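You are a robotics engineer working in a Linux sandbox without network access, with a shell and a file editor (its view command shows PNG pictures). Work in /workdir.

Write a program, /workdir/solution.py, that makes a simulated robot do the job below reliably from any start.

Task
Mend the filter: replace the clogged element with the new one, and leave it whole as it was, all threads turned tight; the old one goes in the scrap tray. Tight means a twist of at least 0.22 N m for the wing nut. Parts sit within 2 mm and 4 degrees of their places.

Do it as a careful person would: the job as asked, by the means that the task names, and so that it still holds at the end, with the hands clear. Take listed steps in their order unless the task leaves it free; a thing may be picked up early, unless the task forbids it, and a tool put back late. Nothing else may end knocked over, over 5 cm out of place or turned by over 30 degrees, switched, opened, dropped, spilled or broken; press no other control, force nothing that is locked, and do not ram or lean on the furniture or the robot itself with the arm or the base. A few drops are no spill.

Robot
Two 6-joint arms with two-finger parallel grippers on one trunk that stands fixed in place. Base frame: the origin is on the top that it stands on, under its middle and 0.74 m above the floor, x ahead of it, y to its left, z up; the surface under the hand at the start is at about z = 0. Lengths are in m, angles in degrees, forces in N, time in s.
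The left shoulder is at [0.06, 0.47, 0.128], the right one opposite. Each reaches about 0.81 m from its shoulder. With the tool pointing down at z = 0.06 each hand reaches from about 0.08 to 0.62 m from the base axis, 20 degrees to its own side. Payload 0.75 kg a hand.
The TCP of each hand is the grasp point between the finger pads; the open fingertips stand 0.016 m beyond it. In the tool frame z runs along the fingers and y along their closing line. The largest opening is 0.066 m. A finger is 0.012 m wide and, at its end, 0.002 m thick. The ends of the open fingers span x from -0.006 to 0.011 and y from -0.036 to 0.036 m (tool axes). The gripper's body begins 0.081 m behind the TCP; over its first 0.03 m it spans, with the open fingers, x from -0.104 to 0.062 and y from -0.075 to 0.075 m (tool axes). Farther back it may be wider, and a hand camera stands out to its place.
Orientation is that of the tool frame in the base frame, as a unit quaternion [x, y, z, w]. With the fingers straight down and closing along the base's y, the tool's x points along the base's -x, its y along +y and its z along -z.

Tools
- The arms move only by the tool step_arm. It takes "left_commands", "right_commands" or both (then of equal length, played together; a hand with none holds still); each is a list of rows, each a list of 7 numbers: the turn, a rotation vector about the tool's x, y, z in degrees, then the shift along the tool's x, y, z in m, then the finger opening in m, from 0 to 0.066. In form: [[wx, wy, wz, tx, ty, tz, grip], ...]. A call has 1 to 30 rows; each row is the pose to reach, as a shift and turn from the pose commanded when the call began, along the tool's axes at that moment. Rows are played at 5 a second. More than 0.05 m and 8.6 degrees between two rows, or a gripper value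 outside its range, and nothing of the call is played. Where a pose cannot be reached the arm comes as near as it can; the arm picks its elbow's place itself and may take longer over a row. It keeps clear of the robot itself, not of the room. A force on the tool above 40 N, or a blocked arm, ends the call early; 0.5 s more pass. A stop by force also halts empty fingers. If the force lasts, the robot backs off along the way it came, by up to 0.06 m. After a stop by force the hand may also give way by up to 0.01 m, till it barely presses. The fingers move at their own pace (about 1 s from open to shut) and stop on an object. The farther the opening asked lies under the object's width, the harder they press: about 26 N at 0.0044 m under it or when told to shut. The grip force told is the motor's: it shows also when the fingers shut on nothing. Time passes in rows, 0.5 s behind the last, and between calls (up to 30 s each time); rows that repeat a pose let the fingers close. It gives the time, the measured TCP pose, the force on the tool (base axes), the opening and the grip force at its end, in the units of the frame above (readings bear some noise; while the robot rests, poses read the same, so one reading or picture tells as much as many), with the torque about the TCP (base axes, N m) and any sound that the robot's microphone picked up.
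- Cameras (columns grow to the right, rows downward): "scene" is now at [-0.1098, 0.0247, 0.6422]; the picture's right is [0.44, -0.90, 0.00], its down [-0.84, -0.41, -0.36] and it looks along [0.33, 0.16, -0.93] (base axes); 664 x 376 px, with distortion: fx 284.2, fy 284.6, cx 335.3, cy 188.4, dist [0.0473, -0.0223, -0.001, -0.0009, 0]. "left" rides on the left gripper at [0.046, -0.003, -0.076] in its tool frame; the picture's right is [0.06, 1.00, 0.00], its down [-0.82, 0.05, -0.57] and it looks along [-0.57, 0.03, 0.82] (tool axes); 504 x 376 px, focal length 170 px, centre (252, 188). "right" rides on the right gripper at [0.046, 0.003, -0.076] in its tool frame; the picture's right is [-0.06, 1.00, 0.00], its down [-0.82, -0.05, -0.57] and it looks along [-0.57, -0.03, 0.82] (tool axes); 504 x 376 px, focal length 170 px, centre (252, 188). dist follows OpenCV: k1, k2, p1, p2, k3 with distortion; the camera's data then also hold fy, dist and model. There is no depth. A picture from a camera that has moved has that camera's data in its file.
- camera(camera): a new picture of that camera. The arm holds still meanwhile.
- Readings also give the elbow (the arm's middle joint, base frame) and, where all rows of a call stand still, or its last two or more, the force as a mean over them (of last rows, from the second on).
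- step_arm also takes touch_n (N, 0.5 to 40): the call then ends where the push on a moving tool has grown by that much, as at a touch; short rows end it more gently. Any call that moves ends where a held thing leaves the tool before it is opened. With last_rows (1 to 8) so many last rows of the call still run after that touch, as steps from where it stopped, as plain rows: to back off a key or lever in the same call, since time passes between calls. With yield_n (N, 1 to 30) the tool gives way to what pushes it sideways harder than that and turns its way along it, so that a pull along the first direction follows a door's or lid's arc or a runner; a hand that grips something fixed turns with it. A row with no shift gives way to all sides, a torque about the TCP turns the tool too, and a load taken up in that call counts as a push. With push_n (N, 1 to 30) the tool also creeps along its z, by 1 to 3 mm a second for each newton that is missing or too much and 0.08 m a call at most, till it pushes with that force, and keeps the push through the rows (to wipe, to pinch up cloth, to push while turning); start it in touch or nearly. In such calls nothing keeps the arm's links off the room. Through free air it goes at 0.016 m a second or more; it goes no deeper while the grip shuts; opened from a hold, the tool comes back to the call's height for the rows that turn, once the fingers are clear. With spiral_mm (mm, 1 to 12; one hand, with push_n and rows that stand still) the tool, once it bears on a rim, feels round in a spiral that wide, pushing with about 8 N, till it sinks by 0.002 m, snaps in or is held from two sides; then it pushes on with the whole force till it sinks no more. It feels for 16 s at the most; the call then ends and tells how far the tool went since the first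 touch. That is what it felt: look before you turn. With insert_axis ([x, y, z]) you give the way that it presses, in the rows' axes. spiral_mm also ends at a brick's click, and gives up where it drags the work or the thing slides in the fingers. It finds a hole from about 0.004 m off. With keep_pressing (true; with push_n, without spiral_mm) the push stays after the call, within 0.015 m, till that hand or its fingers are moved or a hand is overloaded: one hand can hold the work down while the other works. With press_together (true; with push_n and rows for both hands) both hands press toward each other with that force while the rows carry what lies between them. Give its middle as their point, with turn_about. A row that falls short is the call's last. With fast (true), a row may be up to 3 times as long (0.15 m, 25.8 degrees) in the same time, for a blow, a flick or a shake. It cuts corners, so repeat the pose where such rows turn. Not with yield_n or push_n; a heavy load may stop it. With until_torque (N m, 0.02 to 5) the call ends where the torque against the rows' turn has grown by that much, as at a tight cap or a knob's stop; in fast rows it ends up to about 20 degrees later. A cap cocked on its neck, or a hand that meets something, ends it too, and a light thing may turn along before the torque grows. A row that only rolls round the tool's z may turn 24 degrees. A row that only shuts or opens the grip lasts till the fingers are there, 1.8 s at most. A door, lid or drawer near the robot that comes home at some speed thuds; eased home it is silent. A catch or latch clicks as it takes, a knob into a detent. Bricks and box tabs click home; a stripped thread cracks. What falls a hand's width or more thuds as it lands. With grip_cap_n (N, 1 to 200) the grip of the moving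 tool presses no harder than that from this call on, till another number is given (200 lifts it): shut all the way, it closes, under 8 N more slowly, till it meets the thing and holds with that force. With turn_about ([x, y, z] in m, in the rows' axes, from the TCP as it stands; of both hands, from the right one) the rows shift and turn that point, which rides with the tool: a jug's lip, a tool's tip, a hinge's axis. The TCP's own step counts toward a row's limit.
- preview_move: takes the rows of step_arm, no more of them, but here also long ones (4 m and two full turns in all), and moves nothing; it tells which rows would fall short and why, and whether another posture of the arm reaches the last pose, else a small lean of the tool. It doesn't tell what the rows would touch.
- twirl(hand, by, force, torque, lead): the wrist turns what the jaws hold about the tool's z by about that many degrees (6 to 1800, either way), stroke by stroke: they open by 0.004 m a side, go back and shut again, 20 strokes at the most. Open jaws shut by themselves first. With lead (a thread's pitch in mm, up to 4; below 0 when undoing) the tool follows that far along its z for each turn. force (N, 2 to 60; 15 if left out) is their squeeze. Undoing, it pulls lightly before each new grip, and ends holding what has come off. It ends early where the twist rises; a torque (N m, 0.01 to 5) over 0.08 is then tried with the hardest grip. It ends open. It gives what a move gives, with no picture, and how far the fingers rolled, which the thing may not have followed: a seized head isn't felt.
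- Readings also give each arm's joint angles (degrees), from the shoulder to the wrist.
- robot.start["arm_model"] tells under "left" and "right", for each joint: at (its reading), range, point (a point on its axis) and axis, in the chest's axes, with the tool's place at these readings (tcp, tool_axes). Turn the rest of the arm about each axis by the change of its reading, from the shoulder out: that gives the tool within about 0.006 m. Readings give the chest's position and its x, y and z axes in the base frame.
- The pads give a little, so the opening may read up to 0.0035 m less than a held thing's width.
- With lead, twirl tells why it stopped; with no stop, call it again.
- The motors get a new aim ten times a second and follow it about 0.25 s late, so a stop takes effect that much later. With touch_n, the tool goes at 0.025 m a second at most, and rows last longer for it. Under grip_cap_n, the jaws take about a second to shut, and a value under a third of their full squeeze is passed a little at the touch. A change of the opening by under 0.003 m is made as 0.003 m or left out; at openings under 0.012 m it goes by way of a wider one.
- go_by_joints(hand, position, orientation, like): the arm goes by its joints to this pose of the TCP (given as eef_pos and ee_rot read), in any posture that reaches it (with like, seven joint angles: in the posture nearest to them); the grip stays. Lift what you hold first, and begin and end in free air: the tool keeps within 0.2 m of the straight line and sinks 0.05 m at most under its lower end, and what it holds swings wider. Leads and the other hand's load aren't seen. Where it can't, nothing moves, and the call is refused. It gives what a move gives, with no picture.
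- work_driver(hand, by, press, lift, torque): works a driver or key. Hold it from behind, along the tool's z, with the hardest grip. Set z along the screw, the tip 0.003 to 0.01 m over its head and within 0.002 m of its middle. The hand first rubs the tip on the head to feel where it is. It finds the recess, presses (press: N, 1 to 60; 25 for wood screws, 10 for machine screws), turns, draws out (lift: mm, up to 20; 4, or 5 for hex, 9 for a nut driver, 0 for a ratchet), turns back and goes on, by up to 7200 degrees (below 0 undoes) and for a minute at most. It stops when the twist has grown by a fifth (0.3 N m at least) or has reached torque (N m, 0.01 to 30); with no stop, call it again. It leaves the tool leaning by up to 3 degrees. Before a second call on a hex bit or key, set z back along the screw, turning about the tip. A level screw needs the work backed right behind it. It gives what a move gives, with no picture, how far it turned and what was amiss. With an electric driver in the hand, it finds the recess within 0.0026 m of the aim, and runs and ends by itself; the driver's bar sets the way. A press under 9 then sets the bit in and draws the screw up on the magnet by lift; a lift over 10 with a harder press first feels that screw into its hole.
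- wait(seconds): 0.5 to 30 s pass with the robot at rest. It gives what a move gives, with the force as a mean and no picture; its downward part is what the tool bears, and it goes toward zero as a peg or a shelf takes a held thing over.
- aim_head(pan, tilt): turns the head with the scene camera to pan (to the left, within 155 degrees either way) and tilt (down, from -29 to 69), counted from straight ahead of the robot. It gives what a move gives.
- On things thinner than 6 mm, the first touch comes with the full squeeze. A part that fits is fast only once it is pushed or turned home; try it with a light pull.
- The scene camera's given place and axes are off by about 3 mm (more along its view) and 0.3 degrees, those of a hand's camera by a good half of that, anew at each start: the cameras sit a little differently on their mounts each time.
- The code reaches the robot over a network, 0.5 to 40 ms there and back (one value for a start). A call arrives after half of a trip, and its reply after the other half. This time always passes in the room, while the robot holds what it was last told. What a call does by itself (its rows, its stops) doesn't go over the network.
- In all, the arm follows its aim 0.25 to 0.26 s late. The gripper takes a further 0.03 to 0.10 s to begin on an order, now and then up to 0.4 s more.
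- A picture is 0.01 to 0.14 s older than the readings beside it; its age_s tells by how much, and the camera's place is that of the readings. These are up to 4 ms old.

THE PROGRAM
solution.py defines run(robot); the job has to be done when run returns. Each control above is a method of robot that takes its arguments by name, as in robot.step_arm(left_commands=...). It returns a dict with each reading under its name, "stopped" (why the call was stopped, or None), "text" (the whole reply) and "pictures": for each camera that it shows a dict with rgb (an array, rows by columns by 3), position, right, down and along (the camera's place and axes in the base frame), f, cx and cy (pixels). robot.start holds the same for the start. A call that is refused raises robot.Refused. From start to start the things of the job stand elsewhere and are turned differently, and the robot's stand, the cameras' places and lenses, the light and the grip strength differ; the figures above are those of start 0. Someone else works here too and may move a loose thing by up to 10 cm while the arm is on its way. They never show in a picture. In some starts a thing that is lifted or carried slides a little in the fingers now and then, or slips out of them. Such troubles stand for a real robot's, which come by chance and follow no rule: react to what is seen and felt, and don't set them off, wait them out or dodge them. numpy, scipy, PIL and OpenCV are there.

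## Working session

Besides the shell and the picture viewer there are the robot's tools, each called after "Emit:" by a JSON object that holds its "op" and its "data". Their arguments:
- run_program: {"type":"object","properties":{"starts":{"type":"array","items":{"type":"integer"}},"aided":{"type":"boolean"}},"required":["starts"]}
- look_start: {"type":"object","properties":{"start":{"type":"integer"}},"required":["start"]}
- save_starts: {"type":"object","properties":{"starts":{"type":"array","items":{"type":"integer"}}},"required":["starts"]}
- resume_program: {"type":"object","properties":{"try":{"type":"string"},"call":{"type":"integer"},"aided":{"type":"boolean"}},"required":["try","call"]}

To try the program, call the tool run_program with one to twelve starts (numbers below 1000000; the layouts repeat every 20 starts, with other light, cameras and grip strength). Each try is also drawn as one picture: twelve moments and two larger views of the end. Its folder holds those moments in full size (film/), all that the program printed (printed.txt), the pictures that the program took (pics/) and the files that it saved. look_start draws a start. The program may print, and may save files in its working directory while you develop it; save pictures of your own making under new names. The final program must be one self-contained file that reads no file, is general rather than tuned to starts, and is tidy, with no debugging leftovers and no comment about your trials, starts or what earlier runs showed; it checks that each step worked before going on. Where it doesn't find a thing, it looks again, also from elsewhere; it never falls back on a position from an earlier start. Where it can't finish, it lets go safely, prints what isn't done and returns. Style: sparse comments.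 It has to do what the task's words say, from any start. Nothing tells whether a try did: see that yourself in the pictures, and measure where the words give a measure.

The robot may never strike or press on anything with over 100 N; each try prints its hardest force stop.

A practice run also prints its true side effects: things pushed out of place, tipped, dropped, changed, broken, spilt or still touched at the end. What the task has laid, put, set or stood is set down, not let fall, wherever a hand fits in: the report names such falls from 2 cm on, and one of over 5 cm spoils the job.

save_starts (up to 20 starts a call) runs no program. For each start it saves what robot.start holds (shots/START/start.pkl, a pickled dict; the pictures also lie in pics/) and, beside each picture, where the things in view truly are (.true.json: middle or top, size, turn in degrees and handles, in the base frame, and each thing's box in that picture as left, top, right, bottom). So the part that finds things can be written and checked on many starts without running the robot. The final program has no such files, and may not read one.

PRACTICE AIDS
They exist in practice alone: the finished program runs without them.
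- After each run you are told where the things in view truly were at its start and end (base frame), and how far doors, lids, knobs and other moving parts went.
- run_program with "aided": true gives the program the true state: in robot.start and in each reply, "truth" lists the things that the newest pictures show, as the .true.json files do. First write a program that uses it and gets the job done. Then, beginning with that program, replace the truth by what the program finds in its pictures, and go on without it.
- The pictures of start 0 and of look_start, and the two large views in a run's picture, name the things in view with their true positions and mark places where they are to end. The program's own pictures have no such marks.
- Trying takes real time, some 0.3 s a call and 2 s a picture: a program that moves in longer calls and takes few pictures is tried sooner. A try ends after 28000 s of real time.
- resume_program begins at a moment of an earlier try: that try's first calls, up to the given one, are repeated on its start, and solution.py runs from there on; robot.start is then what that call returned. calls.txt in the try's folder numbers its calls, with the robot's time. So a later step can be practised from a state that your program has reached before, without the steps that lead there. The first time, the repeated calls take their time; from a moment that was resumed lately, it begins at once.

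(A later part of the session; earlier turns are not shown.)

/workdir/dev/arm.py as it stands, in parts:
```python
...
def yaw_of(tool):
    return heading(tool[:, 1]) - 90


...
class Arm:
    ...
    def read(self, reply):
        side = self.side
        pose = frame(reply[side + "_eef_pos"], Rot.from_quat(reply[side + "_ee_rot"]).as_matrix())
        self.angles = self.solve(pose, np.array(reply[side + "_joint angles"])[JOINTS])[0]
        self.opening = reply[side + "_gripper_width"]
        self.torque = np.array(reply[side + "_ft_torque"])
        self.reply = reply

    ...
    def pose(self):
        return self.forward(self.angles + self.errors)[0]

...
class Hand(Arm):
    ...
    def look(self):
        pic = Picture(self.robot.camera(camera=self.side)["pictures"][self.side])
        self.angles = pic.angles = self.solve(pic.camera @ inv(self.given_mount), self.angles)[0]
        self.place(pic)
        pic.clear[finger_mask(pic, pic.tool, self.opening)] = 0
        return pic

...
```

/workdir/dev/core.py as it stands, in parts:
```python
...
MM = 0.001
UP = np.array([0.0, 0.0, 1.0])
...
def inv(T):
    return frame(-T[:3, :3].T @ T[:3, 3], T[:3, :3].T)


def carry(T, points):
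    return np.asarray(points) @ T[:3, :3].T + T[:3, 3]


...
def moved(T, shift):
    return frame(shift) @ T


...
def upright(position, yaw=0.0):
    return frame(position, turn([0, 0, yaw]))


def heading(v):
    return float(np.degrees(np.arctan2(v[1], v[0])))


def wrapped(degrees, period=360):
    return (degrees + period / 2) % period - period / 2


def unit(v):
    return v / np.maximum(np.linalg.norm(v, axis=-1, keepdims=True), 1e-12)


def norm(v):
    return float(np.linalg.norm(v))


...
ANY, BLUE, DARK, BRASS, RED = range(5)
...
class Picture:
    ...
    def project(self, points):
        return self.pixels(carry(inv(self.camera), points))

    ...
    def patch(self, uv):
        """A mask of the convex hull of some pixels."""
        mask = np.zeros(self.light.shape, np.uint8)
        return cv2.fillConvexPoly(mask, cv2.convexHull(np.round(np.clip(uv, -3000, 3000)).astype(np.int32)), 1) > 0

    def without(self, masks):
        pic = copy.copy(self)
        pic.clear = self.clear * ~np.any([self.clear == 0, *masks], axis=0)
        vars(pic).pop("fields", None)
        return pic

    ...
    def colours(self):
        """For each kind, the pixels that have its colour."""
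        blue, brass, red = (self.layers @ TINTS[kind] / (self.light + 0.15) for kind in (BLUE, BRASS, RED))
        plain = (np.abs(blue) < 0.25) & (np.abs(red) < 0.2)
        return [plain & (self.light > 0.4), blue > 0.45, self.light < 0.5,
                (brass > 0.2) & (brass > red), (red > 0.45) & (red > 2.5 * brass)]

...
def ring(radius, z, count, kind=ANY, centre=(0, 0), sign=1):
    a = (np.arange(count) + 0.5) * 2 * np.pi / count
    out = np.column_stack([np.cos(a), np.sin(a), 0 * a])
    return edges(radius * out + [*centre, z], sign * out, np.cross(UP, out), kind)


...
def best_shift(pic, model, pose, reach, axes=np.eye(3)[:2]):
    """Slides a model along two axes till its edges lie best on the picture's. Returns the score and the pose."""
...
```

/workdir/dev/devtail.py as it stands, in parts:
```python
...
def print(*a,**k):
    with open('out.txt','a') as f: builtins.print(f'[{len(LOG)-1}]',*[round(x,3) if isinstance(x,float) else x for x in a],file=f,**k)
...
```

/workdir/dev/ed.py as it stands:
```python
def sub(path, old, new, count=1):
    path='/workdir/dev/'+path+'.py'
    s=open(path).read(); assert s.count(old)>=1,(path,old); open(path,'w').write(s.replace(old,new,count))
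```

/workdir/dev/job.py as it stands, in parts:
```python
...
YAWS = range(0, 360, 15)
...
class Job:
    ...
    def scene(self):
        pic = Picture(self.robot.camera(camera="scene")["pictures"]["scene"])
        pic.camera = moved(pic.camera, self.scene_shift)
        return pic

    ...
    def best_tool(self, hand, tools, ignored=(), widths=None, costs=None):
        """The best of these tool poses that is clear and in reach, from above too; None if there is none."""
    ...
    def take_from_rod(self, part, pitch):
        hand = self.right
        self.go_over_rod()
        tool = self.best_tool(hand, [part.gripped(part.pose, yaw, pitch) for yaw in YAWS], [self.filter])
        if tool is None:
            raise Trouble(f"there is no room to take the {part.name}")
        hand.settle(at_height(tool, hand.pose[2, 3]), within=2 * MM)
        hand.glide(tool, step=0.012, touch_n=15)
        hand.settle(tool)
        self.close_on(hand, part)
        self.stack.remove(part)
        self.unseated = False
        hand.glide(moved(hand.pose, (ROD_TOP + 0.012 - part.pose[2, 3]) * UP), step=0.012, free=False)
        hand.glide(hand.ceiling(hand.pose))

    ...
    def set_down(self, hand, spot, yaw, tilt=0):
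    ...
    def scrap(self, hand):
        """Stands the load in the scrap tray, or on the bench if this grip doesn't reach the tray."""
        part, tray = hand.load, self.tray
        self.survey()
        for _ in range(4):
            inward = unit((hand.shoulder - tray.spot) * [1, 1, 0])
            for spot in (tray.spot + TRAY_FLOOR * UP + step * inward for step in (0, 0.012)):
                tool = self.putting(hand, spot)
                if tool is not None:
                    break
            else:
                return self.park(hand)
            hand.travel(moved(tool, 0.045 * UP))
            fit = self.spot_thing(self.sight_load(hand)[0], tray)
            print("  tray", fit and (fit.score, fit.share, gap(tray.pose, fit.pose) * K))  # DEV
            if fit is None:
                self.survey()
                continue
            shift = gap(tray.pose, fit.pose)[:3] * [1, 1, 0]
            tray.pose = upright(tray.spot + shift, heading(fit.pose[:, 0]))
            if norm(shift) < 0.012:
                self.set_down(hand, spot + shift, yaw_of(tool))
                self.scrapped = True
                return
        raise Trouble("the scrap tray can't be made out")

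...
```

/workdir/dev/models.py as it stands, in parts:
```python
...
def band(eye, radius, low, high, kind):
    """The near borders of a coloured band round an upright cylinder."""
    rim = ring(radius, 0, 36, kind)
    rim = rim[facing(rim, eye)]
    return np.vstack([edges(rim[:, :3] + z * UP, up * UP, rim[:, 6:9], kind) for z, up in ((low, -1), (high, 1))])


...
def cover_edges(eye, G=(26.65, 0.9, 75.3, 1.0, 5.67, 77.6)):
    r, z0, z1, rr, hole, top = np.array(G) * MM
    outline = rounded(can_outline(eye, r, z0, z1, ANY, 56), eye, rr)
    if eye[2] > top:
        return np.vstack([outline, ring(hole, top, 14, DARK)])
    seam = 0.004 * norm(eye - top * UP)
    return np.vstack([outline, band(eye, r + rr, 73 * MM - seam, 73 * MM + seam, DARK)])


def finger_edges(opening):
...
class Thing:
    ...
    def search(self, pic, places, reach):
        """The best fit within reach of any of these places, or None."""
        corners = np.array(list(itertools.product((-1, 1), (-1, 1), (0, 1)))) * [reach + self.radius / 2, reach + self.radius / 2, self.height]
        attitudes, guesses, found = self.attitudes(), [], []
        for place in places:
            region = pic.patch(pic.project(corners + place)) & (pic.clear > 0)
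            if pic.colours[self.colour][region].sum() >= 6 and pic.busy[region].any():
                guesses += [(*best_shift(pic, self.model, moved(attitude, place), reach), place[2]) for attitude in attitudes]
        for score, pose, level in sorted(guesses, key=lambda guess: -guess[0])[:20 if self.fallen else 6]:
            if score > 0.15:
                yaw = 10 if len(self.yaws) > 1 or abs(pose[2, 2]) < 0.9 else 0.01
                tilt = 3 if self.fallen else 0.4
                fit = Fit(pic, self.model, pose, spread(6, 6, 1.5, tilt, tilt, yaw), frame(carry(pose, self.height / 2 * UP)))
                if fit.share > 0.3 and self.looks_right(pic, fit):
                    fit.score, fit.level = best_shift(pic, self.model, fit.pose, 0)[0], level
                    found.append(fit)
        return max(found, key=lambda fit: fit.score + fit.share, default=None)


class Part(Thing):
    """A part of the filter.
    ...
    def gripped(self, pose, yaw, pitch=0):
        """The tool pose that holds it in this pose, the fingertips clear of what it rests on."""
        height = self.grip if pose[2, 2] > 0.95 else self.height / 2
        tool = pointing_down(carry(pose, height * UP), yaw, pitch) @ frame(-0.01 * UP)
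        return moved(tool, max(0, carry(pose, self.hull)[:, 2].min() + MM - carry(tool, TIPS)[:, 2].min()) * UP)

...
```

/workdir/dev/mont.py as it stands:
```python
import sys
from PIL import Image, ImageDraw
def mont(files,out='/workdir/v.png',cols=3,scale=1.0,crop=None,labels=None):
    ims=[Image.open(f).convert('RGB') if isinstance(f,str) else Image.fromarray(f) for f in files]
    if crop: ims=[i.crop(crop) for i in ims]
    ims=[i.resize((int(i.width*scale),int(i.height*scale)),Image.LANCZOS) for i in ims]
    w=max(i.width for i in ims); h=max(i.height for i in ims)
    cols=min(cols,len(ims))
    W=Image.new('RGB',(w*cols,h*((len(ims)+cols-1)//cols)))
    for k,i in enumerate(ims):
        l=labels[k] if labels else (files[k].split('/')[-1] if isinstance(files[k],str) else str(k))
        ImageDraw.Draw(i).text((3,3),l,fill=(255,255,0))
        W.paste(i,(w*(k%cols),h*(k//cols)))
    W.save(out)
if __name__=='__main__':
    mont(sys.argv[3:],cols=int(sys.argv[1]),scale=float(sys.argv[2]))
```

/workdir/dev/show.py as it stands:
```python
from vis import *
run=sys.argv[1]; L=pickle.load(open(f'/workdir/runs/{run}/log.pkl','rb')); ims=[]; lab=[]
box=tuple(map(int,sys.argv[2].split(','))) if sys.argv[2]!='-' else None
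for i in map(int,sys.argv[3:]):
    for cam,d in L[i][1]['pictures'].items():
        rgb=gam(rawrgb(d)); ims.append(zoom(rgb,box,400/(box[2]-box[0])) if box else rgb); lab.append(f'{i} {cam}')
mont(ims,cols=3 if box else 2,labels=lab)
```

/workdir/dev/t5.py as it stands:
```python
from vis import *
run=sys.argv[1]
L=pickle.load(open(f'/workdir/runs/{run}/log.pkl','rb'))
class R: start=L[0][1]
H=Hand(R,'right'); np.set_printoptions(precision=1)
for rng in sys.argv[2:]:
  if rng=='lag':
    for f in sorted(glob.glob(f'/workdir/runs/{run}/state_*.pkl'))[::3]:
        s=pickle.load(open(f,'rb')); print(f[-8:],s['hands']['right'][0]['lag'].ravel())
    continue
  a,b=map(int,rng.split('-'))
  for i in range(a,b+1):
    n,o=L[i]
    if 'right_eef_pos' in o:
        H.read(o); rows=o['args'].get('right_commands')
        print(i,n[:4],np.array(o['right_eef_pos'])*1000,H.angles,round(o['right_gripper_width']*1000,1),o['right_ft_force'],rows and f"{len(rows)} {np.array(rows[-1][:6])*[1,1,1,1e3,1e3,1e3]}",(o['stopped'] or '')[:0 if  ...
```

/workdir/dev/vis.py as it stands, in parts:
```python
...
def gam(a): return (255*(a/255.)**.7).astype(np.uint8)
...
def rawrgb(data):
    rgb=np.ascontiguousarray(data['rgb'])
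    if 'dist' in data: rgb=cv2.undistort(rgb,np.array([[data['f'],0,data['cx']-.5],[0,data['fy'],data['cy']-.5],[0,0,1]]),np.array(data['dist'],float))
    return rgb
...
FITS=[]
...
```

```bash
cd /workdir && for r in 112 207 205; do echo "## $r"; ./o 026_start$r "proof|stroke" | tail -6; done; echo; ./o 026_start210 | awk -F'[][]' '$2>=128 && $2<=150'; echo;  ./o 026_start204 | awk -F'[][]' '$2>=148 && $2<=180'; echo; ./o 026_start205 | awk -F'[][]' '$2>=108 && $2<=126'
```

```text
## 112
[266] stroke 180 True 106.787 [-3.9, -6.5, 7.2] [-0.01 -0.02 0.17] 437.5
[273] stroke 180 True 105.415 [-5.6, -11.6, 11.6] [-0.3 0.28 0.09] 453.6
[280] stroke 180 True 105.899 [-1.6, -4.8, 6.5] [-0.06 0. 0.16] 470.0
[286] stroke 180 True 104.961 [-0.1, -2.5, 6.1] [0.14 0.12 0.34] 485.8
[295] stroke 180 True 104.762 [0.8, 0.6, -0.2] [0.03 0.1 0.27] 498.3
[296] proof -3.291 [0.18 0.24 0.48] 0.14
## 207
[400] stroke 180 True 105.223 [-3.1, -6.2, 7.6] [0.1 0.01 0.13] 797.3
[407] stroke 180 True 104.259 [3.0, 1.6, 9.3] [-0.1 0.04 0.39] 810.9
[416] stroke 180 True 105.112 [1.2, 0.9, 1.1] [-0.06 0.12 -0.01] 823.4
[417] proof -25.865 [0.02 0.22 0.42] 0.13
[418] proof -23.089 [-0.03 0.3 0.45] 0.13
[419] proof -20.426 [-0.01 0.19 0.56] 0.13
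## 205
[304] stroke 180 True 105.812 [4.1, 1.9, 10.4] [-0.26 0.21 0.19] 494.4
[312] stroke 180 True 104.171 [-1.7, -1.6, 0.1] [ 0.06 -0.02 0. ] 509.4
[313] proof 144.873 [-0.03 0.21 0.24] 0.15
[314] proof 147.216 [0.09 0.05 0.36] 0.15
[315] proof 149.278 [-0.01 0.1 0.48] 0.15
[316] proof 151.238 [ 0.18 -0.01 0.49] 0.15

[128] sound: heard thud
[128] DROPPED clogged element [214.77 185.24 158.42]
[128] Trouble: the clogged element slipped out of the fingers.
[133] search clogged element [(0.829, 0.928, (0.0), ([213.38, 167.34, 0.1 , 0.02, -2.14, -0. ])), None]
[133] FOUND clogged element [212.33 167.33 28.08] [-0.04 -0. 1. ] TRUE [209. 167. 32.]
[136] seen new element 0.69 0.58 [-2.47 0.93 0. ] [122. -26.63 0.18 0.02 -0.16 0. ]
[138] seen new element 0.73 0.74 [ 1.12 -0.69 0. ] [123.06 -27.41 -0.99 -0.16 -0.02 -0. ]
[140] closed new element 0.04 0.04 [-0.78 -0.01 50.05]
[143] load new element 0.65 [ 0.86 0.19 -0.35 0.25 0.3 -0. ] 0.72 [ 1.71 0.12 -0.81 0.28 -1.9 -0. ]
[146] aimed [ 0.12 -0.74 122.84] [-0.49 0. 74.9 ]
[147] lowered [-0.38 0.6 -6.7 ] [1.4, 1.9, 1.6]
[148] lowered [-0.18 0.89 -2.8 ] [1.1, 3.2, 9.5]

[152] on rod clogged element 0.64 0.79 [ 0.76 -0.37 32.81 0.27 -0.32 -0. ]
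[154] closed clogged element 0.04 0.04 [ 0.01 -0.15 48.71]
[159] load clogged element 0.91 [-1.07 -0.21 0.67 -0.51 -0.06 -0. ] 0.9 [-1.3 -0.18 1.2 -0.48 0.08 -0. ]
[159] tray (0.581, 0.675, ([-13.42, -12.7 , 0.24, 0.04, 0.01, 89.22]))
[161] load clogged element 0.83 [-0.3 0.08 0.86 0.27 0.11 -0. ] 0.86 [-0.54 0.1 1.19 0.37 0.27 -0. ]
[161] tray (0.497, 0.631, ([14.8 , 11.37, 0.03, -0. , 0. , 89.92]))
[163] load clogged element 0.86 [-0.01 -0. -0.23 -0.16 0.04 -0. ] 0.88 [ 0.01 0. -0.3 -0.19 0.03 -0. ]
[163] tray (0.594, 0.765, ([-14.48, -11.07, 1.31, 0.03, -0. , -89.96]))
[165] load clogged element 0.84 [ 0.79 0.23 -0.18 0.34 -0.96 -0. ] 0.81 [ 1.12 0.08 -0.5 0.13 -1.34 -0. ]
[165] tray (0.494, 0.675, ([14.44, 11.25, 0.02, -0.01, 0. , 90.05]))
[165] Trouble: the scrap tray can't be made out.
[168] park clogged element [ 0.13 -0.19 0. ] 89.996 -0.0 -1.13
[170] load clogged element 0.9 [ 1.76 -0.09 0.82 -0.16 -0.78 -0. ] 0.92 [ 1.72 -0.16 1.03 -0.05 -1.39 0. ]
[171] lowered [ 0.18 0.48 -2.43] [0.4, 0.8, 6.8]
[178] seen new element 0.77 0.82 [ 2.26 -0.57 0. ] [249.2 5.42 -2.49 0.1 0.06 0. ]
[180] seen new element 0.77 0.71 [ 0.37 -0.71 0. ] [249.56 4.71 -2.96 0.1 0.09 -0. ]

[109] lowered [-0.62 1.14 2.46] [-2.8, -1.4, -1.8]
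[114] on rod collar 0.83 0.6 [-0.13 0.18 89.56 -0.01 0.03 -0. ]
[117] closed collar 0.041 0.033 [ 0.65 -0.86 15.31]
[117] Trouble: the fingers missed the collar.
[122] on rod collar 0.82 0.6 [-0.56 -1.25 92.03 -0.05 -0. 0. ]
[126] closed collar 0.033 0.033 [-0.41 0.49 15.92]
```

```bash
cd /workdir && ./o 026_start108 | awk -F'[][]' '$2>=214 && $2<=310'; echo;  ./o 026_start207 | awk -F'[][]' '$2>=235 && $2<=360'
```

```text
[214] closed cover 0.055 0.056 [-0.08 0.69 67.64]
[215] stop: row 7 : the held thing left the tool; the commanded pose is now the measured one
[216] Trouble: the cover slipped out of the fingers.
[221] search cover [(0.564, 0.666, (0.0), ([ 117.49, -232.08, 27.24, 70.39, -65.82, -66.81])), (0.413, 0.509, (0.099), ([ 300.26, -146.84, 127.73, 83.
[223] search cover [(0.674, 0.525, (0.0), ([ 39.8 , -236.73, 26.96, 67.53, 71.74, 71.85])), None]
[223] FOUND cover [ 78.73 -234.39 27.03] [1. 0.06 0. ] TRUE [ 77. -235. 28.]
[226] seen cover 0.67 0.7 [-0.76 -1. 0. ] [ 116.8 -232.24 26.41 69.46 -64.1 -66.92]
[228] seen cover 0.66 0.61 [1.68 0.17 0. ] [ 40.8 -238.15 25.76 65.33 70.51 73.66]
[233] closed cover 0.055 0.055 [-27.52 -0.68 36.21]
[235] park cover [ 0.14 -0.09 0. ] -150.0 -0.0 -46.843
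[237] load cover 0.32 [2.78 0.43 0.04 0.01 0.13 2.88] 0.45 [ 3.28 0.04 5.26 -0.02 6.36 0.27]
[238] lowered [-1.04 1.12 -1.76] [-0.5, -7.9, 6.9]
[244] Trouble: the cover isn't where it was.
[249] search cover [(0.520, 0.330, (0.0), ([126.89, -54.95, 27.04, 88.9 , 2.07, 2.09])), (0.258, 0.316, (0.099), ([ 234.2 , -159.94, 127.36, 78.11, 51
[251] search cover [(0.639, 0.453, (0.0), ([ 92.55, -71.2 , 26.33, 81.61, 41.41, 42.33])), (0.213, 0.309, (0.099), ([ 251.61, -177.32, 127.46, 29.11, 
[251] FOUND cover [124.03 -94.22 27.16] [ 0.81 -0.59 0.02] TRUE [124. -94. 39.]
[254] seen cover 0.42 0.4 [-9.47 6.69 0. ] [ 78.47 -72.71 27.31 78.2 52.45 52.65]
[256] seen cover 0.66 0.66 [13.7 -5.34 0. ] [ 128.48 -92.83 77.49 -149.38 -100.16 0.49]
[259] closed cover 0.055 0.056 [-30.27 0.69 -15.65]
[261] park cover [ 0.14 -0.09 0. ] -0.0 -90.0 -130.311
[264] load cover 0.69 [ 2.45 -0. 0.32 -0.02 0.5 0.67] 0.65 [2.47 0. 0.34 0.01 0.55 0.7 ]
[265] lowered [-0.01 0.96 -1.39] [0.8, -1.3, 5.2]
[271] seen cover 0.76 0.78 [-1.48 4.27 0. ] [181.29 -82.84 25.96 68.76 -68.49 -69.58]
[273] seen cover 0.71 0.71 [-0.73 -0.9 0. ] [180.57 -83.76 26.36 68.95 -68.87 -69.33]
[276] closed cover 0.055 0.056 [-25.95 1.13 39.42]
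[278] park cover [ 0.14 -0.09 0. ] -135.0 -0.0 -39.546
[281] load cover 0.83 [ 1.13 0.07 2.05 0.01 -0.43 0.36] 0.8 [1.19 0.03 2.54 0.02 0.33 0.45]
[282] lowered [ 0.46 2.54 -1.24] [1.0, -1.7, 11.2]
[288] seen cover 0.78 0.67 [-2.64 4.68 0. ] [141.12 -84.33 -3.19 -1.15 0.11 -0. ]
[290] seen cover 0.78 0.71 [0.96 0.15 0. ] [142.4 -84.21 -2.9 -1.21 -0.37 0. ]
[292] closed cover 0.055 0.056 [ 0.35 -0.4 67.33]
[295] load cover 0.71 [ 0.95 0.05 -1.05 -0.21 -0.1 0. ] 0.73 [ 1.26 -0.14 -1.63 -0.45 -0.43 0. ]
[299] aimed [ -0.09 0.35 122.93] [ 0. 0.05 -0.21]
[300] lowered [ 0.05 -0.33 -4.96] [0.8, 1.5, 1.9]
[302] lowered [0.67 0.3 3.96] [1.6, 3.8, -1.7]
[304] lowered [ 0.27 -0.9 4.07] [-0.8, -1.5, -2.4]
[306] lowered [ 1.06 -0.48 3.9 ] [-0.6, -0.7, -1.8]
[307] load cover 0.62 [ 1.84 0.26 1.92 -0.99 0.29 0. ] 0.72 [ 0.29 -0.51 2.89 -2.48 2.72 0. ]

[235] search wing nut [(0.615, 0.586, (0.0), ([ 226.77, -299.08, 8.33, 90.72, -8.52, -6.84])), None]
[235] FOUND wing nut [ 225.08 -308.94 8.15] [-0.17 -0.99 -0.02] TRUE [ 224. -308. 9.]
[238] seen wing nut 0.58 0.59 [ 1.82 -1.75 0. ] [ 228.84 -300.89 7.91 88.7 -7.99 -9.61]
[240] seen wing nut 0.57 0.54 [0.02 0.46 0. ] [ 227.92 -300.3 7.52 86.5 -4.51 -4.38]
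[243] closed wing nut 0.041 0.04 [-10.14 0.45 9.91]
[245] park wing nut [ 0.25 -0.03 0. ] 90.0 -90.0 -86.478
[247] load wing nut 0.53 [ 0.74 -0.23 0.2 0.13 -0. -3.23] 0.51 [-1.39 -0.21 1.92 -0.03 5.01 1.92]
[248] lowered [-0.01 -0.22 -2.34] [1.7, 1.5, 11.3]
[254] seen wing nut 0.57 0.65 [2.07 0.37 0. ] [255.63 -21.18 9.26 88.59 -17.04 10.54]
[256] seen wing nut 0.59 0.62 [-0.07 -0.05 0. ] [256.27 -21.32 8.98 86.4 -21.21 8.66]
[263] closed wing nut 0.041 0.039 [-9.1 -0.44 12.96]
[265] park wing nut [ 0.25 -0.03 0. ] -150.0 -30.0 -69.027
[268] load wing nut 0.43 [ 0.57 0.29 0.33 -0.13 0.04 3.07] 0.52 [ 2.94 0.41 0.56 -0.65 -9.74 6.92]
[268] Trouble: the right arm can't reach [ 0.24 -0.03 0.01].
[271] park wing nut [ 0.25 -0.03 0. ] 66.459 -90.0 -78.633
[274] load wing nut 0.51 [ 0.07 0.11 -0.15 -0.12 -0.08 0.28] 0.48 [ 0.71 -0.04 -0.9 -0.26 -1.08 -0.48]
[275] lowered [2.34 0.68 0.2 ] [-0.2, -0.7, 7.6]
[281] seen wing nut 0.55 0.65 [1.85 1.44 0. ] [260.39 -19.84 8.02 84.08 -31.8 0.29]
[283] seen wing nut 0.65 0.6 [ 0.25 -0.27 0. ] [259.44 -19.76 8.63 88.52 2.04 -23.33]
[287] closed wing nut 0.04 0.04 [-10.16 0.88 14.07]
[289] park wing nut [ 0.25 -0.03 0. ] -150.0 -30.0 -68.022
[292] load wing nut 0.6 [-0.44 0.27 0.17 -0.16 0.15 0.65] 0.64 [-1.32 0.13 2.05 -0.21 0.32 0.59]
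[293] Trouble: the wing nut slipped out of the fingers.
[298] search wing nut [(0.598, 0.677, (0.0), ([252.48, -30.15, 8.46, 83.04, 57.86, 82.28])), None]
[300] search wing nut [(0.567, 0.648, (0.0), ([252.44, -29.01, 8.74, 83.66, 56.69, 81.18])), None]
[302] search wing nut [(0.621, 0.724, (0.0), ([252.07, -29.95, 8.29, 70.31, 64.11, 65.79])), None]
[302] FOUND wing nut [262.02 -30.91 8.59] [ 0.99 -0.1 0.03] TRUE [258. -28. 9.]
[306] seen wing nut 0.59 0.59 [0.4 1.2 0. ] [252.47 -28.73 8.56 58.2 73.11 51.34]
[308] seen wing nut 0.58 0.64 [ 0.53 -0.67 0. ] [252.96 -29.88 8.57 57.38 74.37 54.24]
[311] closed wing nut 0.041 0.039 [-6.35 0.64 18.78]
[313] park wing nut [ 0.25 -0.03 0. ] -150.0 -0.0 -39.448
[315] load wing nut 0.22 [ 1.86 -0.13 0.54 0.05 0.37 2.92] 0.12 [-2.65 0.3 -2.53 -0.09 -4.44 -0.11]
[316] lowered [ 0.56 0.85 -1.24] [-0.5, -0.1, 7.5]
[322] seen wing nut 0.79 0.76 [0.48 5.02 0. ] [253.59 -26.28 0.15 -1.68 -2.64 131.17]
[324] seen wing nut 0.73 0.82 [-0.06 -0.11 0. ] [253.14 -26.54 -0.19 0.34 -0.51 131.36]
[328] closed wing nut 0.017 0.017 [-0.54 -1.22 14.95]
[331] load wing nut 0.8 [ 1.54 0.05 0.42 -0.18 0.18 -0.14] 0.79 [ 1.4 0.01 1.48 -0.55 -0.72 -0.05]
[337] aimed [ 0.12 -0.32 120.48] [-0.11 0.04 89.8 ]
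[339] lowered [ 0.22 -0.25 0.42] [-1.2, -0.9, -5.1]
[344] on rod wing nut 0.73 0.92 [ 0.91 -0.28 111.54 0.03 0.03 70.43]
[346] closed wing nut 0.017 0.017 [ 1.8 -0.21 20.73]
[347] stroke 180 False 110.479 [-3.2, -3.8, 10.4] [0.03 0.08 0.15] 700.3
[351] closed wing nut 0.017 0.017 [-1.48 0.01 19.65]
[352] stroke 180 False 109.701 [3.3, 4.7, 0.3] [ 0.14 -0.21 0.09] 709.5
[356] on rod wing nut 0.74 0.88 [ 0.55 -0.65 110.72 -0.03 -0.04 73.19]
[359] closed wing nut 0.017 0.017 [ 0.87 0.16 19.64]
[360] stroke 180 False 109.839 [-0.4, -0.8, 9.4] [-0.01 -0.02 0.12] 720.9
```

```bash
cd /workdir && ./o 026_start108 | awk -F'[][]' '$2>=302 && $2<=325'; ./py dev/t5.py 026_start108 300-312;  ./py - <<'EOF'
from vis import *
ims=[];lab=[]
for run,calls in (('026_start204',(159,161)),('026_start209',(240,241))):
    L=pickle.load(open(f'/workdir/runs/{run}/log.pkl','rb'))
    for i in calls:
        for cam,d in L[i][1]['pictures'].items(): ims.append(gam(rawrgb(d))); lab.append(f'{run} {i}')
mont(ims,cols=2,labels=lab)
print([t for t in L[241][1]['truth'] if 'leaflet' in t['name']])
EOF
```

```text
[302] lowered [0.67 0.3 3.96] [1.6, 3.8, -1.7]
[304] lowered [ 0.27 -0.9 4.07] [-0.8, -1.5, -2.4]
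[306] lowered [ 1.06 -0.48 3.9 ] [-0.6, -0.7, -1.8]
[307] load cover 0.62 [ 1.84 0.26 1.92 -0.99 0.29 0. ] 0.72 [ 0.29 -0.51 2.89 -2.48 2.72 0. ]
[311] on rod cover 0.89 0.74 [ 0.27 -0.8 28.6 -0.34 0.19 -0. ]
[315] seen wing nut 0.8 0.93 [0.98 2.63 0. ] [ 244.83 -305.59 -0.52 -0.06 -0.08 115.04]
[317] seen wing nut 0.79 0.91 [ 0.42 -0.9 0. ] [ 245.24 -306.49 -0.32 -0. -0.02 115.28]
[319] closed wing nut 0.017 0.017 [ 0.48 0.22 16.37]
[322] load wing nut 0.81 [ 0.97 0.12 0.14 -0.24 0.09 0.78] 0.83 [ 1.11 0.07 -0.13 -0.7 0.14 0.72]
[324] aimed [ -0.01 -0.01 121.89] [-0.24 -0.05 89.27]
[325] lowered [ 0.67 -0.6 -0.61] [0.3, -1.1, 12.5]
300 step [ 260.2 -173.5  107. ] [ 55.3   4.  108.9   1.3  66.8 -33.8] 55.2 [0.8, 1.5, 1.9] 21 [ 0.1  0.2 -0.2  2.2 -2.2 84.9] 
301 step [ 260.9 -173.2   99.9] [ 55.2   4.3 110.    1.3  64.9 -34.1] 55.2 [-2.2, -0.8, -0.8] 8 [ 0.2 -0.3  0.2  0.5 -0.2 16. ] stopped in row 8 (right hand): the force on the tool changed by as muc
302 go_b [ 260.9 -173.2   99.9] [ 55.2   4.3 110.    1.3  64.9 -34.1] 55.2 [1.6, 3.8, -1.7] None 
303 step [ 260.4 -174.2   99.9] [ 55.3   4.1 110.2   1.1  64.8 -34. ] 55.2 [-1.7, -3.7, -2.7] 7 [-0.8  1.3  0.3  2.9  3.1 17.1] stopped in row 4 (right hand): the force on the tool changed by as muc
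304 go_b [ 260.5 -174.4  100. ] [ 55.3   4.2 110.1   1.1  65.  -34.1] 55.2 [-0.8, -1.5, -2.4] None 
305 step [ 261.2 -173.6   99.8] [ 55.3   4.  110.3   1.   64.3 -33.7] 55.4 [-1.2, -1.3, -0.8] 7 [-1.1  1.1  0.6  1.7  3.1 20.1] stopped in row 4 (right hand): the force on the tool changed by as muc
306 go_b [ 261.3 -174.    99.8] [ 55.3   4.  110.3   0.9  64.5 -33.6] 55.4 [-0.6, -0.7, -1.8] None 
308 step [ 261.3 -173.8   99.9] [ 55.4   3.9 110.4   0.8  64.2 -33.6] 55.4 [0.1, 0.6, -0.6] 1 [ 0. -0. -0.  0.  0. -0.] 
309 step [ 261.6 -173.3   99.9] [ 55.4   4.  110.4   0.8  64.1 -33.5] 66.1 [1.1, 1.3, -1.3] 1 [0. 0. 0. 0. 0. 0.] 
310 step [ 262.4 -172.4  156.1] [ 55.4   0.4 103.4   0.7  74.2 -33.3] 66.1 [0.4, 0.9, -4.4] 6 [  0.7  -0.9   0.3  -3.3  -1.9 -59.7] 
312 step [ 261.8 -173.4  212.2] [ 55.4  -1.4  94.8   0.6  84.5 -33.4] 66.1 [-1.0, 0.0, -4.4] 6 [  0.1  -0.1  -0.3  -1.6  -0.6 -56.1] 
[{'name': 'filter leaflet', 'centre': [0.599, -0.151, 0.133], 'size': [0.42, 0.193, 0.265], 'yaw': -94.0, 'tilt': 0, 'foot_top_z': [0.0, 0.265]}, {'name': 'probe leaflet', 'centre': [0.619, 0.54, 0.133], 'size': [0.42, 0.193, 0.265], 'yaw': -90.0, 'tilt': 0, 'foot_top_z': [0.0, 0.265]}]
```

View /workdir/v.png

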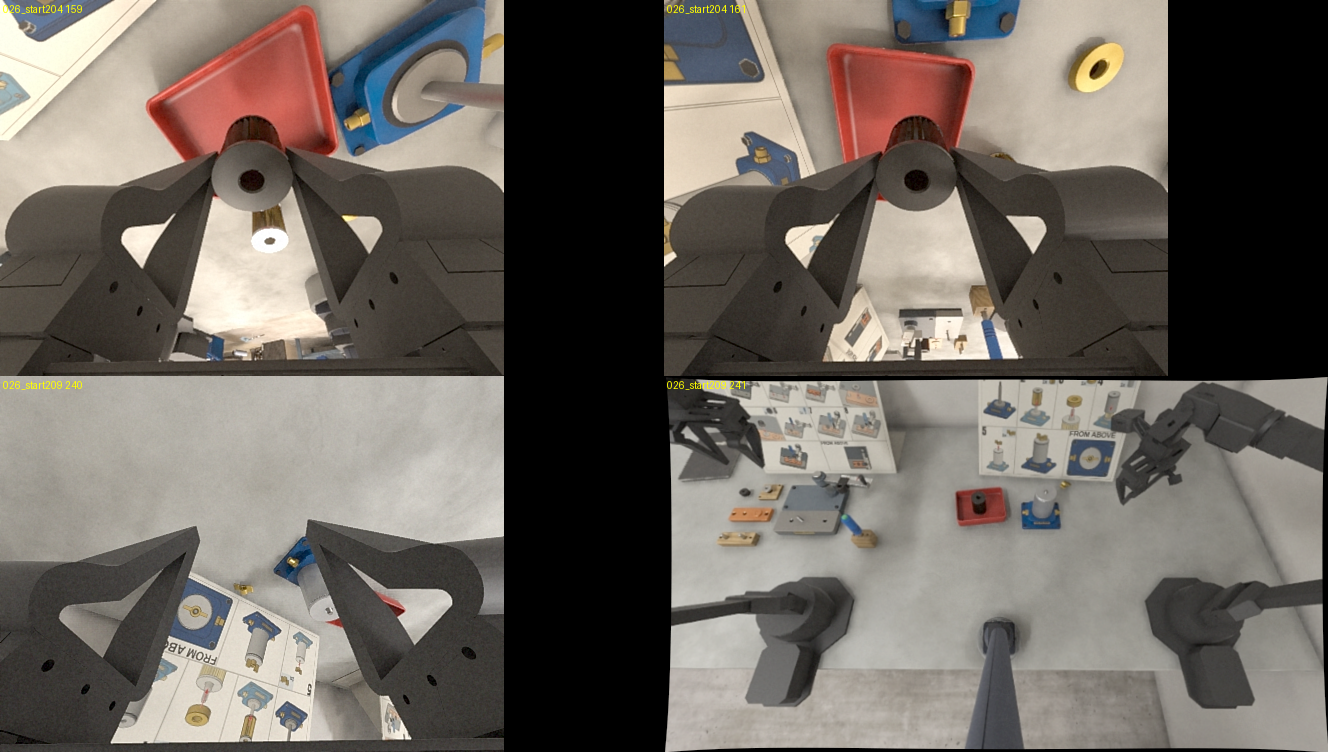

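```bash
cd /workdir && ./py dev/show.py 026_start108 - 223 226 228 237 244 256
```

```text
(no output)
```

View /workdir/v.png

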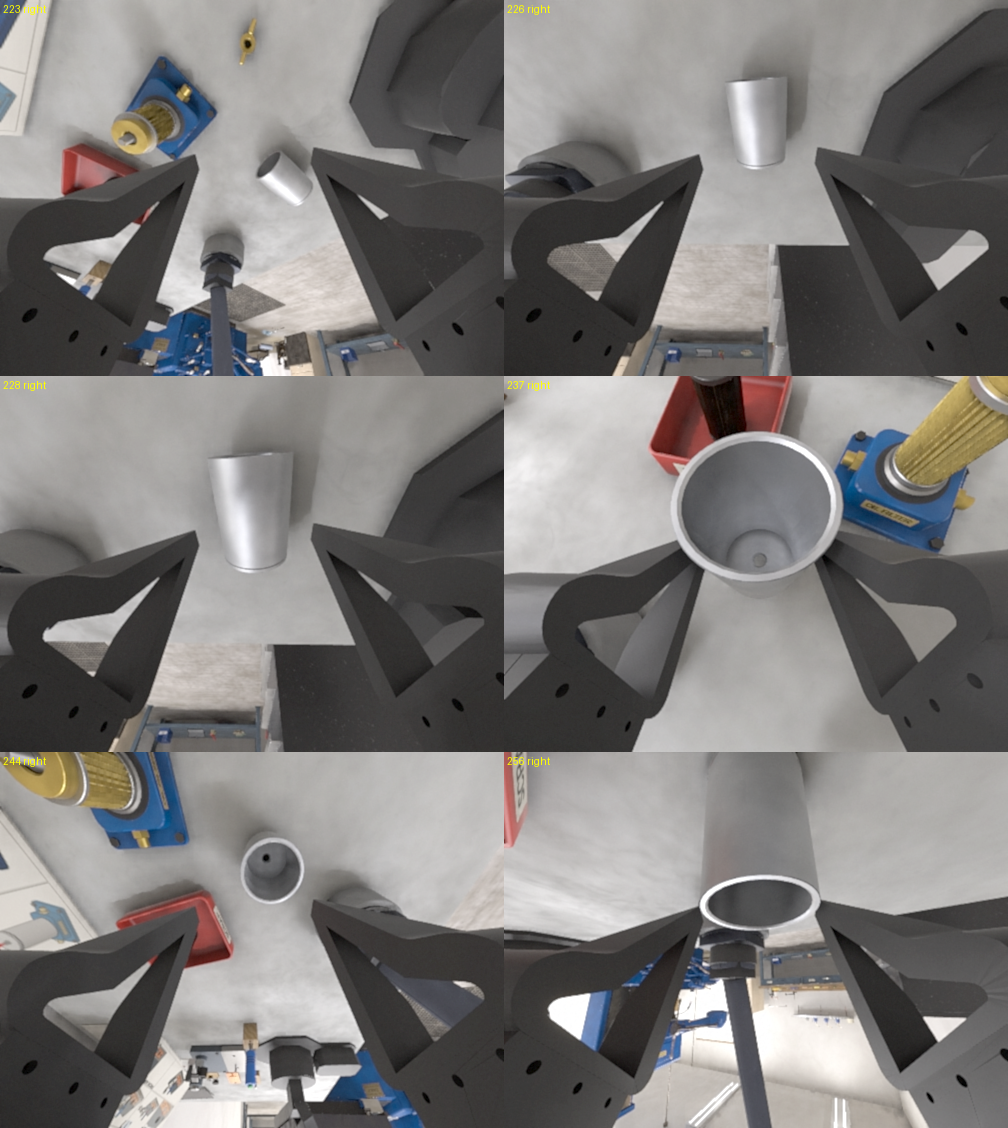

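```bash
cd /workdir && ./py - <<'EOF'
from ed import sub
sub('models','''    seam = 0.004 * norm(eye - top * UP)
    return np.vstack([outline, band(eye, r + rr, 73 * MM - seam, 73 * MM + seam, DARK)])
''','''    seam = 0.004 * norm(eye - top * UP)
    mouth = [ring(24.5 * MM, 0, 28, DARK)] if eye[2] < -0.15 * norm(eye) else []
    return np.vstack([outline, band(eye, r + rr, 73 * MM - seam, 73 * MM + seam, DARK), *mouth])
''')
sub('models','''        return max(found, key=lambda fit: fit.score + fit.share, default=None)
''','''        known = UP if self.pose is None else self.pose[:3, 2]
        return max(found, key=lambda fit: fit.score + fit.share + 0.04 * fit.pose[:3, 2] @ known, default=None)
''')
sub('job','''            tray.pose = upright(tray.spot + shift, heading(fit.pose[:, 0]))
            if norm(shift) < 0.012:
                self.set_down(hand, spot + shift, yaw_of(tool))
                self.scrapped = True
                return
''','''            if norm(shift) < 0.025:
                self.set_down(hand, spot + shift / 2, yaw_of(tool))
                self.scrapped = True
                return
            tray.pose = upright(tray.spot + shift, heading(fit.pose[:, 0]))
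''')
sub('job','''        tool = self.best_tool(hand, [part.gripped(part.pose, yaw, pitch) for yaw in YAWS], [self.filter])
''','''        tool = self.best_tool(hand, [moved(part.gripped(part.pose, yaw, pitch), 2 * MM * UP) for yaw in YAWS], [self.filter])
''')
EOF
cat > dev/rp.py <<'EOF'
from vis import *
def job_at(run,call):
    """Job in the last marked state before this call, and the log."""
    d=f'/workdir/runs/{run}'; L=pickle.load(open(d+'/log.pkl','rb'))
    import re
    marks=[(int(m.group(1)),m.group(2)) for m in re.finditer(r'^\[(\d+)\] == (\S+)',open(d+'/out.txt').read(),re.M)]
    tag=[t for c,t in marks if c<=call][-1]
    s=pickle.load(open(f'{d}/state_{tag}.pkl','rb'))
    class R: start=L[0][1]
    job=Job(R)
    for n,(p,h,l,f) in s['things'].items(): t=getattr(job,n); t.pose,t.held,t.level,t.fallen=p,h,l,f
    job.stack=[getattr(job,n) for n in s['stack']]; job.loose=[getattr(job,n) for n in s['loose']]; job.__dict__.update(s['rest'])
    for side,(dd,load) in s['hands'].items():
        h=getattr(job,side); h.__dict__.update(dd); h.load=getattr(job,load[0]) if load else None
    return job,L
def pic_at(job,L,call):
    o=L[call][1]
    class R:
        def camera(s,**k): return o
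    if 'scene' in o['pictures']: job.robot=R(); return job.scene()
    h=job.right if 'right' in o['pictures'] else job.left
    h.robot=R(); h.read([x for n,x in L[:call] if 'right_eef_pos' in x][-1]); return h.look()
EOF
./py - <<'EOF'
from rp import *
job,L=job_at('026_start108',216); c=job.cover; c.fallen=True
for call,spot in ((221,(.078,-.234,0)),(223,(.078,-.234,0)),(226,(.078,-.234,0)),(228,(.078,-.234,0)),(244,(.124,-.094,0)),(249,(.124,-.094,0)),(251,(.124,-.094,0)),(254,(.124,-.094,0))):
    if call==244: c.pose=upright(spot)
    pic=pic_at(job,L,call); FITS.clear(); f=c.search(pic,[np.array(spot)],.014)
    print(call,round(f.score,2),round(f.share,2),f.pose[:3,2], sorted({(round(g.score,2),round(g.share,2),tuple(g.pose[:3,2].round().astype(int).tolist())) for g in FITS if hasattr(g,'score')})[::-1][:5]); c.pose=f.pose
EOF
```

```text
221 0.57 0.69 [-1.   -0.07  0.02] [(0.57, 0.69, (-1, 0, 0)), (0.56, 0.67, (-1, 0, 0)), (0.56, 0.66, (-1, 0, 0)), (0.44, 0.52, (1, 0, 0)), (0.42, 0.49, (1, 0, 0))]
223 0.64 0.6 [-1.   -0.07  0.02] [(0.67, 0.53, (1, 0, 0)), (0.64, 0.6, (-1, 0, 0)), (0.64, 0.59, (-1, 0, 0)), (0.63, 0.45, (1, 0, 0)), (0.49, 0.32, (1, 0, 0))]
226 0.62 0.65 [-1.   -0.07  0.04] [(0.69, 0.66, (1, 0, 0)), (0.62, 0.65, (-1, 0, 0)), (0.49, 0.37, (1, 0, 0)), (0.45, 0.32, (1, 0, 0)), (0.43, 0.31, (-1, 0, 0))]
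228 0.66 0.61 [1.   0.07 0.04] [(0.66, 0.61, (1, 0, 0)), (0.6, 0.57, (-1, 0, 0))]Traceback (most recent call last):
  File "<stdin>", line 6, in <module>
AttributeError: 'NoneType' object has no attribute 'score'
```

```bash
cd /workdir && ./py - <<'EOF'
from rp import *
job,L=job_at('026_start108',216); c=job.cover; c.fallen=True
for call,spot in ((221,(.078,-.234,0)),(223,(.078,-.234,0)),(244,(.124,-.094,0)),(249,(.124,-.094,0)),(251,(.124,-.094,0)),(254,(.124,-.094,0)),(256,(.124,-.094,0))):
    c.pose=upright(spot)
    pic=pic_at(job,L,call); FITS.clear(); f=c.search(pic,[np.array(spot)],.02); print(call)
    seen=set()
    for g in sorted(FITS,key=lambda g:-g.share):
        key=tuple(g.pose[:3,2].round().astype(int).tolist())
        if g.share>.25 and key not in seen:
            seen.add(key); inside=pic.patch(g.uv)&(pic.clear>0); eye=carry(inv(g.pose),pic.camera[:3,3])
            end=pic.patch(pic.project(carry(g.pose,ring(.02,0 if eye[2]<.039 else .078,20)[:,:3])))&(pic.clear>0)
            print('   ',key,round(best_shift(pic,c.model,g.pose,0)[0],2),round(g.share,2),'col',round(pic.colours[ANY][inside].mean(),2),'eye',unit(eye-.039*UP)[2].round(2),'end',np.median(pic.light[end]).round(2),'all',np.median(pic.light[inside]).round(2))
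EOF
```

```text
221
    (-1, 0, 0) 0.56 0.69 col 0.99 eye -0.06 end 0.78 all 0.79
    (1, 0, 0) 0.43 0.54 col 0.99 eye 0.06 end 0.76 all 0.79
    (0, -1, 0) 0.28 0.38 col 0.87 eye 0.29 end 0.58 all 0.64
223
    (-1, 0, 0) 0.64 0.6 col 0.88 eye -0.48 end 0.33 all 0.89
    (1, 0, 0) 0.67 0.53 col 0.88 eye 0.49 end 0.33 all 0.89
    (0, -1, 0) 0.36 0.37 col 0.82 eye 0.2 end 0.73 all 0.63
    (0, 1, 0) 0.3 0.37 col 0.82 eye -0.21 end 0.76 all 0.63
    (1, -1, 0) 0.3 0.3 col 0.92 eye 0.5 end 0.55 all 0.72
    (0, 0, 1) 0.36 0.28 col 0.9 eye 0.85 end 0.93 all 0.71
244
    (0, 0, -1) 0.71 0.8 col 0.57 eye -0.97 end 0.33 all 0.43
    (0, 0, 1) 0.74 0.72 col 0.57 eye 0.97 end 0.33 all 0.43
    (-1, 1, 0) 0.3 0.3 col 0.64 eye -0.18 end 0.55 all 0.45
    (0, 1, 0) 0.32 0.28 col 0.65 eye -0.2 end 0.76 all 0.45
    (1, -1, 0) 0.3 0.26 col 0.65 eye 0.19 end 0.58 all 0.46
249
    (0, 0, -1) 0.48 0.54 col 0.66 eye -0.91 end 0.35 all 0.48
    (0, 0, 1) 0.45 0.35 col 0.64 eye 0.93 end 0.33 all 0.46
    (0, -1, 0) 0.41 0.34 col 0.68 eye 0.35 end 0.74 all 0.56
    (0, 1, 0) 0.43 0.34 col 0.66 eye -0.43 end 0.45 all 0.47
    (-1, -1, 0) 0.42 0.33 col 0.68 eye 0.33 end 0.76 all 0.57
    (1, -1, 0) 0.29 0.3 col 0.64 eye 0.19 end 0.79 all 0.48
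    (1, 1, 0) 0.29 0.29 col 0.68 eye -0.34 end 0.75 all 0.57
    (-1, 0, 0) 0.33 0.28 col 0.65 eye 0.16 end 0.74 all 0.57
251
    (0, 0, 1) 0.56 0.69 col 0.69 eye 0.88 end 0.36 all 0.52
    (0, 0, -1) 0.57 0.63 col 0.69 eye -0.89 end 0.35 all 0.53
    (-1, 1, 0) 0.51 0.5 col 0.69 eye -0.42 end 0.45 all 0.51
    (1, -1, 0) 0.64 0.46 col 0.69 eye 0.46 end 0.46 all 0.51
    (-1, 0, 0) 0.52 0.44 col 0.69 eye -0.48 end 0.48 all 0.51
    (1, 0, 0) 0.66 0.42 col 0.69 eye 0.48 end 0.49 all 0.51
    (0, -1, 0) 0.33 0.34 col 0.68 eye 0.14 end 0.96 all 0.61
    (1, 1, 0) 0.29 0.32 col 0.68 eye 0.21 end 0.97 all 0.66
    (0, 1, 0) 0.29 0.3 col 0.68 eye -0.19 end 0.95 all 0.61
254
    (0, 0, -1) 0.79 0.89 col 0.56 eye -0.84 end 0.32 all 0.59
    (0, 0, 1) 0.68 0.53 col 0.55 eye 0.83 end 0.32 all 0.58
    (1, -1, 0) 0.42 0.39 col 0.58 eye 0.57 end 0.62 all 0.59
    (1, 0, 0) 0.42 0.38 col 0.6 eye 0.58 end 0.63 all 0.59
    (-1, 1, 0) 0.3 0.3 col 0.6 eye -0.58 end 0.62 all 0.59
    (0, -1, 0) 0.29 0.29 col 0.53 eye 0.45 end 0.83 all 0.58
    (-1, 0, 0) 0.24 0.27 col 0.56 eye -0.52 end 0.8 all 0.59
    (0, 1, 0) 0.19 0.26 col 0.54 eye -0.46 end 0.81 all 0.58
256
    (0, 0, -1) 0.67 0.58 col 0.81 eye -0.71 end 0.29 all 0.58
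    (0, 0, 1) 0.68 0.58 col 0.81 eye 0.69 end 0.3 all 0.58
    (1, 0, 0) 0.31 0.29 col 0.85 eye 0.7 end 0.58 all 0.58
```

```bash
cd /workdir && ./py - <<'EOF'
from ed import sub
sub('models','''        return wrapped(-heading([-held[2, 2], held[0, 2]]), 180 if self.two_way else 360)
''','''        return wrapped(-heading([-held[2, 2], held[0, 2]]), 180 if self.two_way else 360)


class Cover(Part):
    def looks_right(self, pic, fit):
        """Its open end is dark inside, its top is not."""
        eye = carry(inv(fit.pose), pic.camera[:3, 3])
        for z, outward in ((0, -1), (self.height, 1)):
            end = pic.patch(pic.project(carry(fit.pose, ring(0.02, z, 20)[:, :3]))) & (pic.clear > 0)
            if outward * unit(eye - z * UP)[2] > 0.25 and end.any():
                self.endlight = np.median(pic.light[end])  # DEV
                if (np.median(pic.light[end]) < 0.5) != (z == 0):
                    return False
                pic = pic if z else pic.without([end])
        return super().looks_right(pic, fit)
''')
sub('job','self.cover = Part(','self.cover = Cover(')
EOF
./py - <<'EOF'
from rp import *
import re,os
job,L=job_at('026_start108',216); c=job.cover; c.fallen=True
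for call,spot in ((221,(.078,-.234,0)),(223,(.078,-.234,0)),(244,(.124,-.094,0)),(249,(.124,-.094,0)),(251,(.124,-.094,0)),(254,(.124,-.094,0)),(256,(.124,-.094,0))):
    c.pose=upright(spot)
    pic=pic_at(job,L,call); f=c.search(pic,[np.array(spot)],.02); print(call,f and (round(f.score,2),f.pose[:3,2].round(2)))
for d in sorted(glob.glob('runs/02[36]_*')):
    run=os.path.basename(d); out=[]
    for m in re.finditer(r'^\[(\d+)\]\s+(seen|on rod|survey) cover',open(d+'/out.txt').read(),re.M):
        if len(out)>6: break
        call=int(m.group(1)); job,L=job_at(run,call); c=job.cover
        if m.group(2)=='on rod': c.pose=moved(job.filter.pose,c.seat*UP)
        elif c not in job.loose: continue
        pic=pic_at(job,L,call); c.fallen=False; c.endlight=None
        f=c.search(pic,[c.pose[:3,3]],.014); out.append((m.group(2)[:2],c.endlight and round(float(c.endlight),2),f is not None))
    print(run,' '.join(f'{a}:{b}{"" if c else "!"}' for a,b,c in out))
EOF
```

```text
221 (0.56, array([-1.  , -0.07,  0.02]))
223 (0.64, array([-1.  , -0.07,  0.02]))
244 (0.71, array([ 0.  , -0.01, -1.  ]))
249 (0.48, array([-0.02, -0.02, -1.  ]))
251 (0.57, array([-0.02, -0.  , -1.  ]))
254 (0.79, array([-0.03,  0.01, -1.  ]))
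256 (0.67, array([-0.03,  0.  , -1.  ]))
023_start102 on:1.06 su:0.74 su:0.74 su:0.74 su:None! su:0.75 su:0.75
023_start103 on:1.01 su:0.78 su:0.83 su:0.77 su:0.81 su:0.79 su:0.83
023_start108 on:1.1 su:0.73 su:0.68 su:0.72 su:0.72 su:0.73 su:0.73
023_start112 on:1.02 su:0.76 su:0.75 su:0.76 su:0.77 su:0.76 su:0.74
023_start113 on:1.06 su:0.81 su:0.81 su:0.78 su:0.79 su:0.82 su:0.8
023_start114 on:1.05 su:0.78 su:0.77 su:0.73 su:0.77 su:0.78 su:0.76
023_start117 on:1.08 su:0.78 su:0.81 su:0.76 su:0.81 su:0.78 su:0.78
023_start119 on:1.06 su:0.8 su:0.79 su:0.8 su:0.77 su:0.8 su:0.8
026_start108 on:1.08 su:0.72 su:None! su:0.72 su:0.72 su:None! su:None!
026_start112 on:1.04 su:0.75 su:0.78 su:0.75 su:0.76 su:0.74 su:0.74
026_start200 on:1.03 su:0.77 su:0.79 su:0.73 su:0.77 su:0.79 su:0.78
026_start201 on:1.04 su:0.82 su:0.85 su:0.85 su:0.78 su:0.82 su:0.82
026_start204 on:1.06 on:1.32 on:1.32 on:1.07 on:1.06 on:1.07 on:1.07
026_start205 on:1.06 su:0.76 su:0.76 su:0.75 su:0.76 su:0.77 su:0.76
026_start206 on:1.06 su:0.79 su:0.8 su:0.78 su:0.79 su:0.8 su:0.79
026_start207 on:1.05 su:0.77 su:0.81 su:0.8 su:0.81 su:0.78 su:0.77
026_start209 on:1.04 su:0.77 su:0.82 su:0.75 su:0.81 su:0.81 su:0.81
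026_start210 on:0.89 su:0.68 su:None! su:0.66 su:0.69 su:0.69 su:0.69
```

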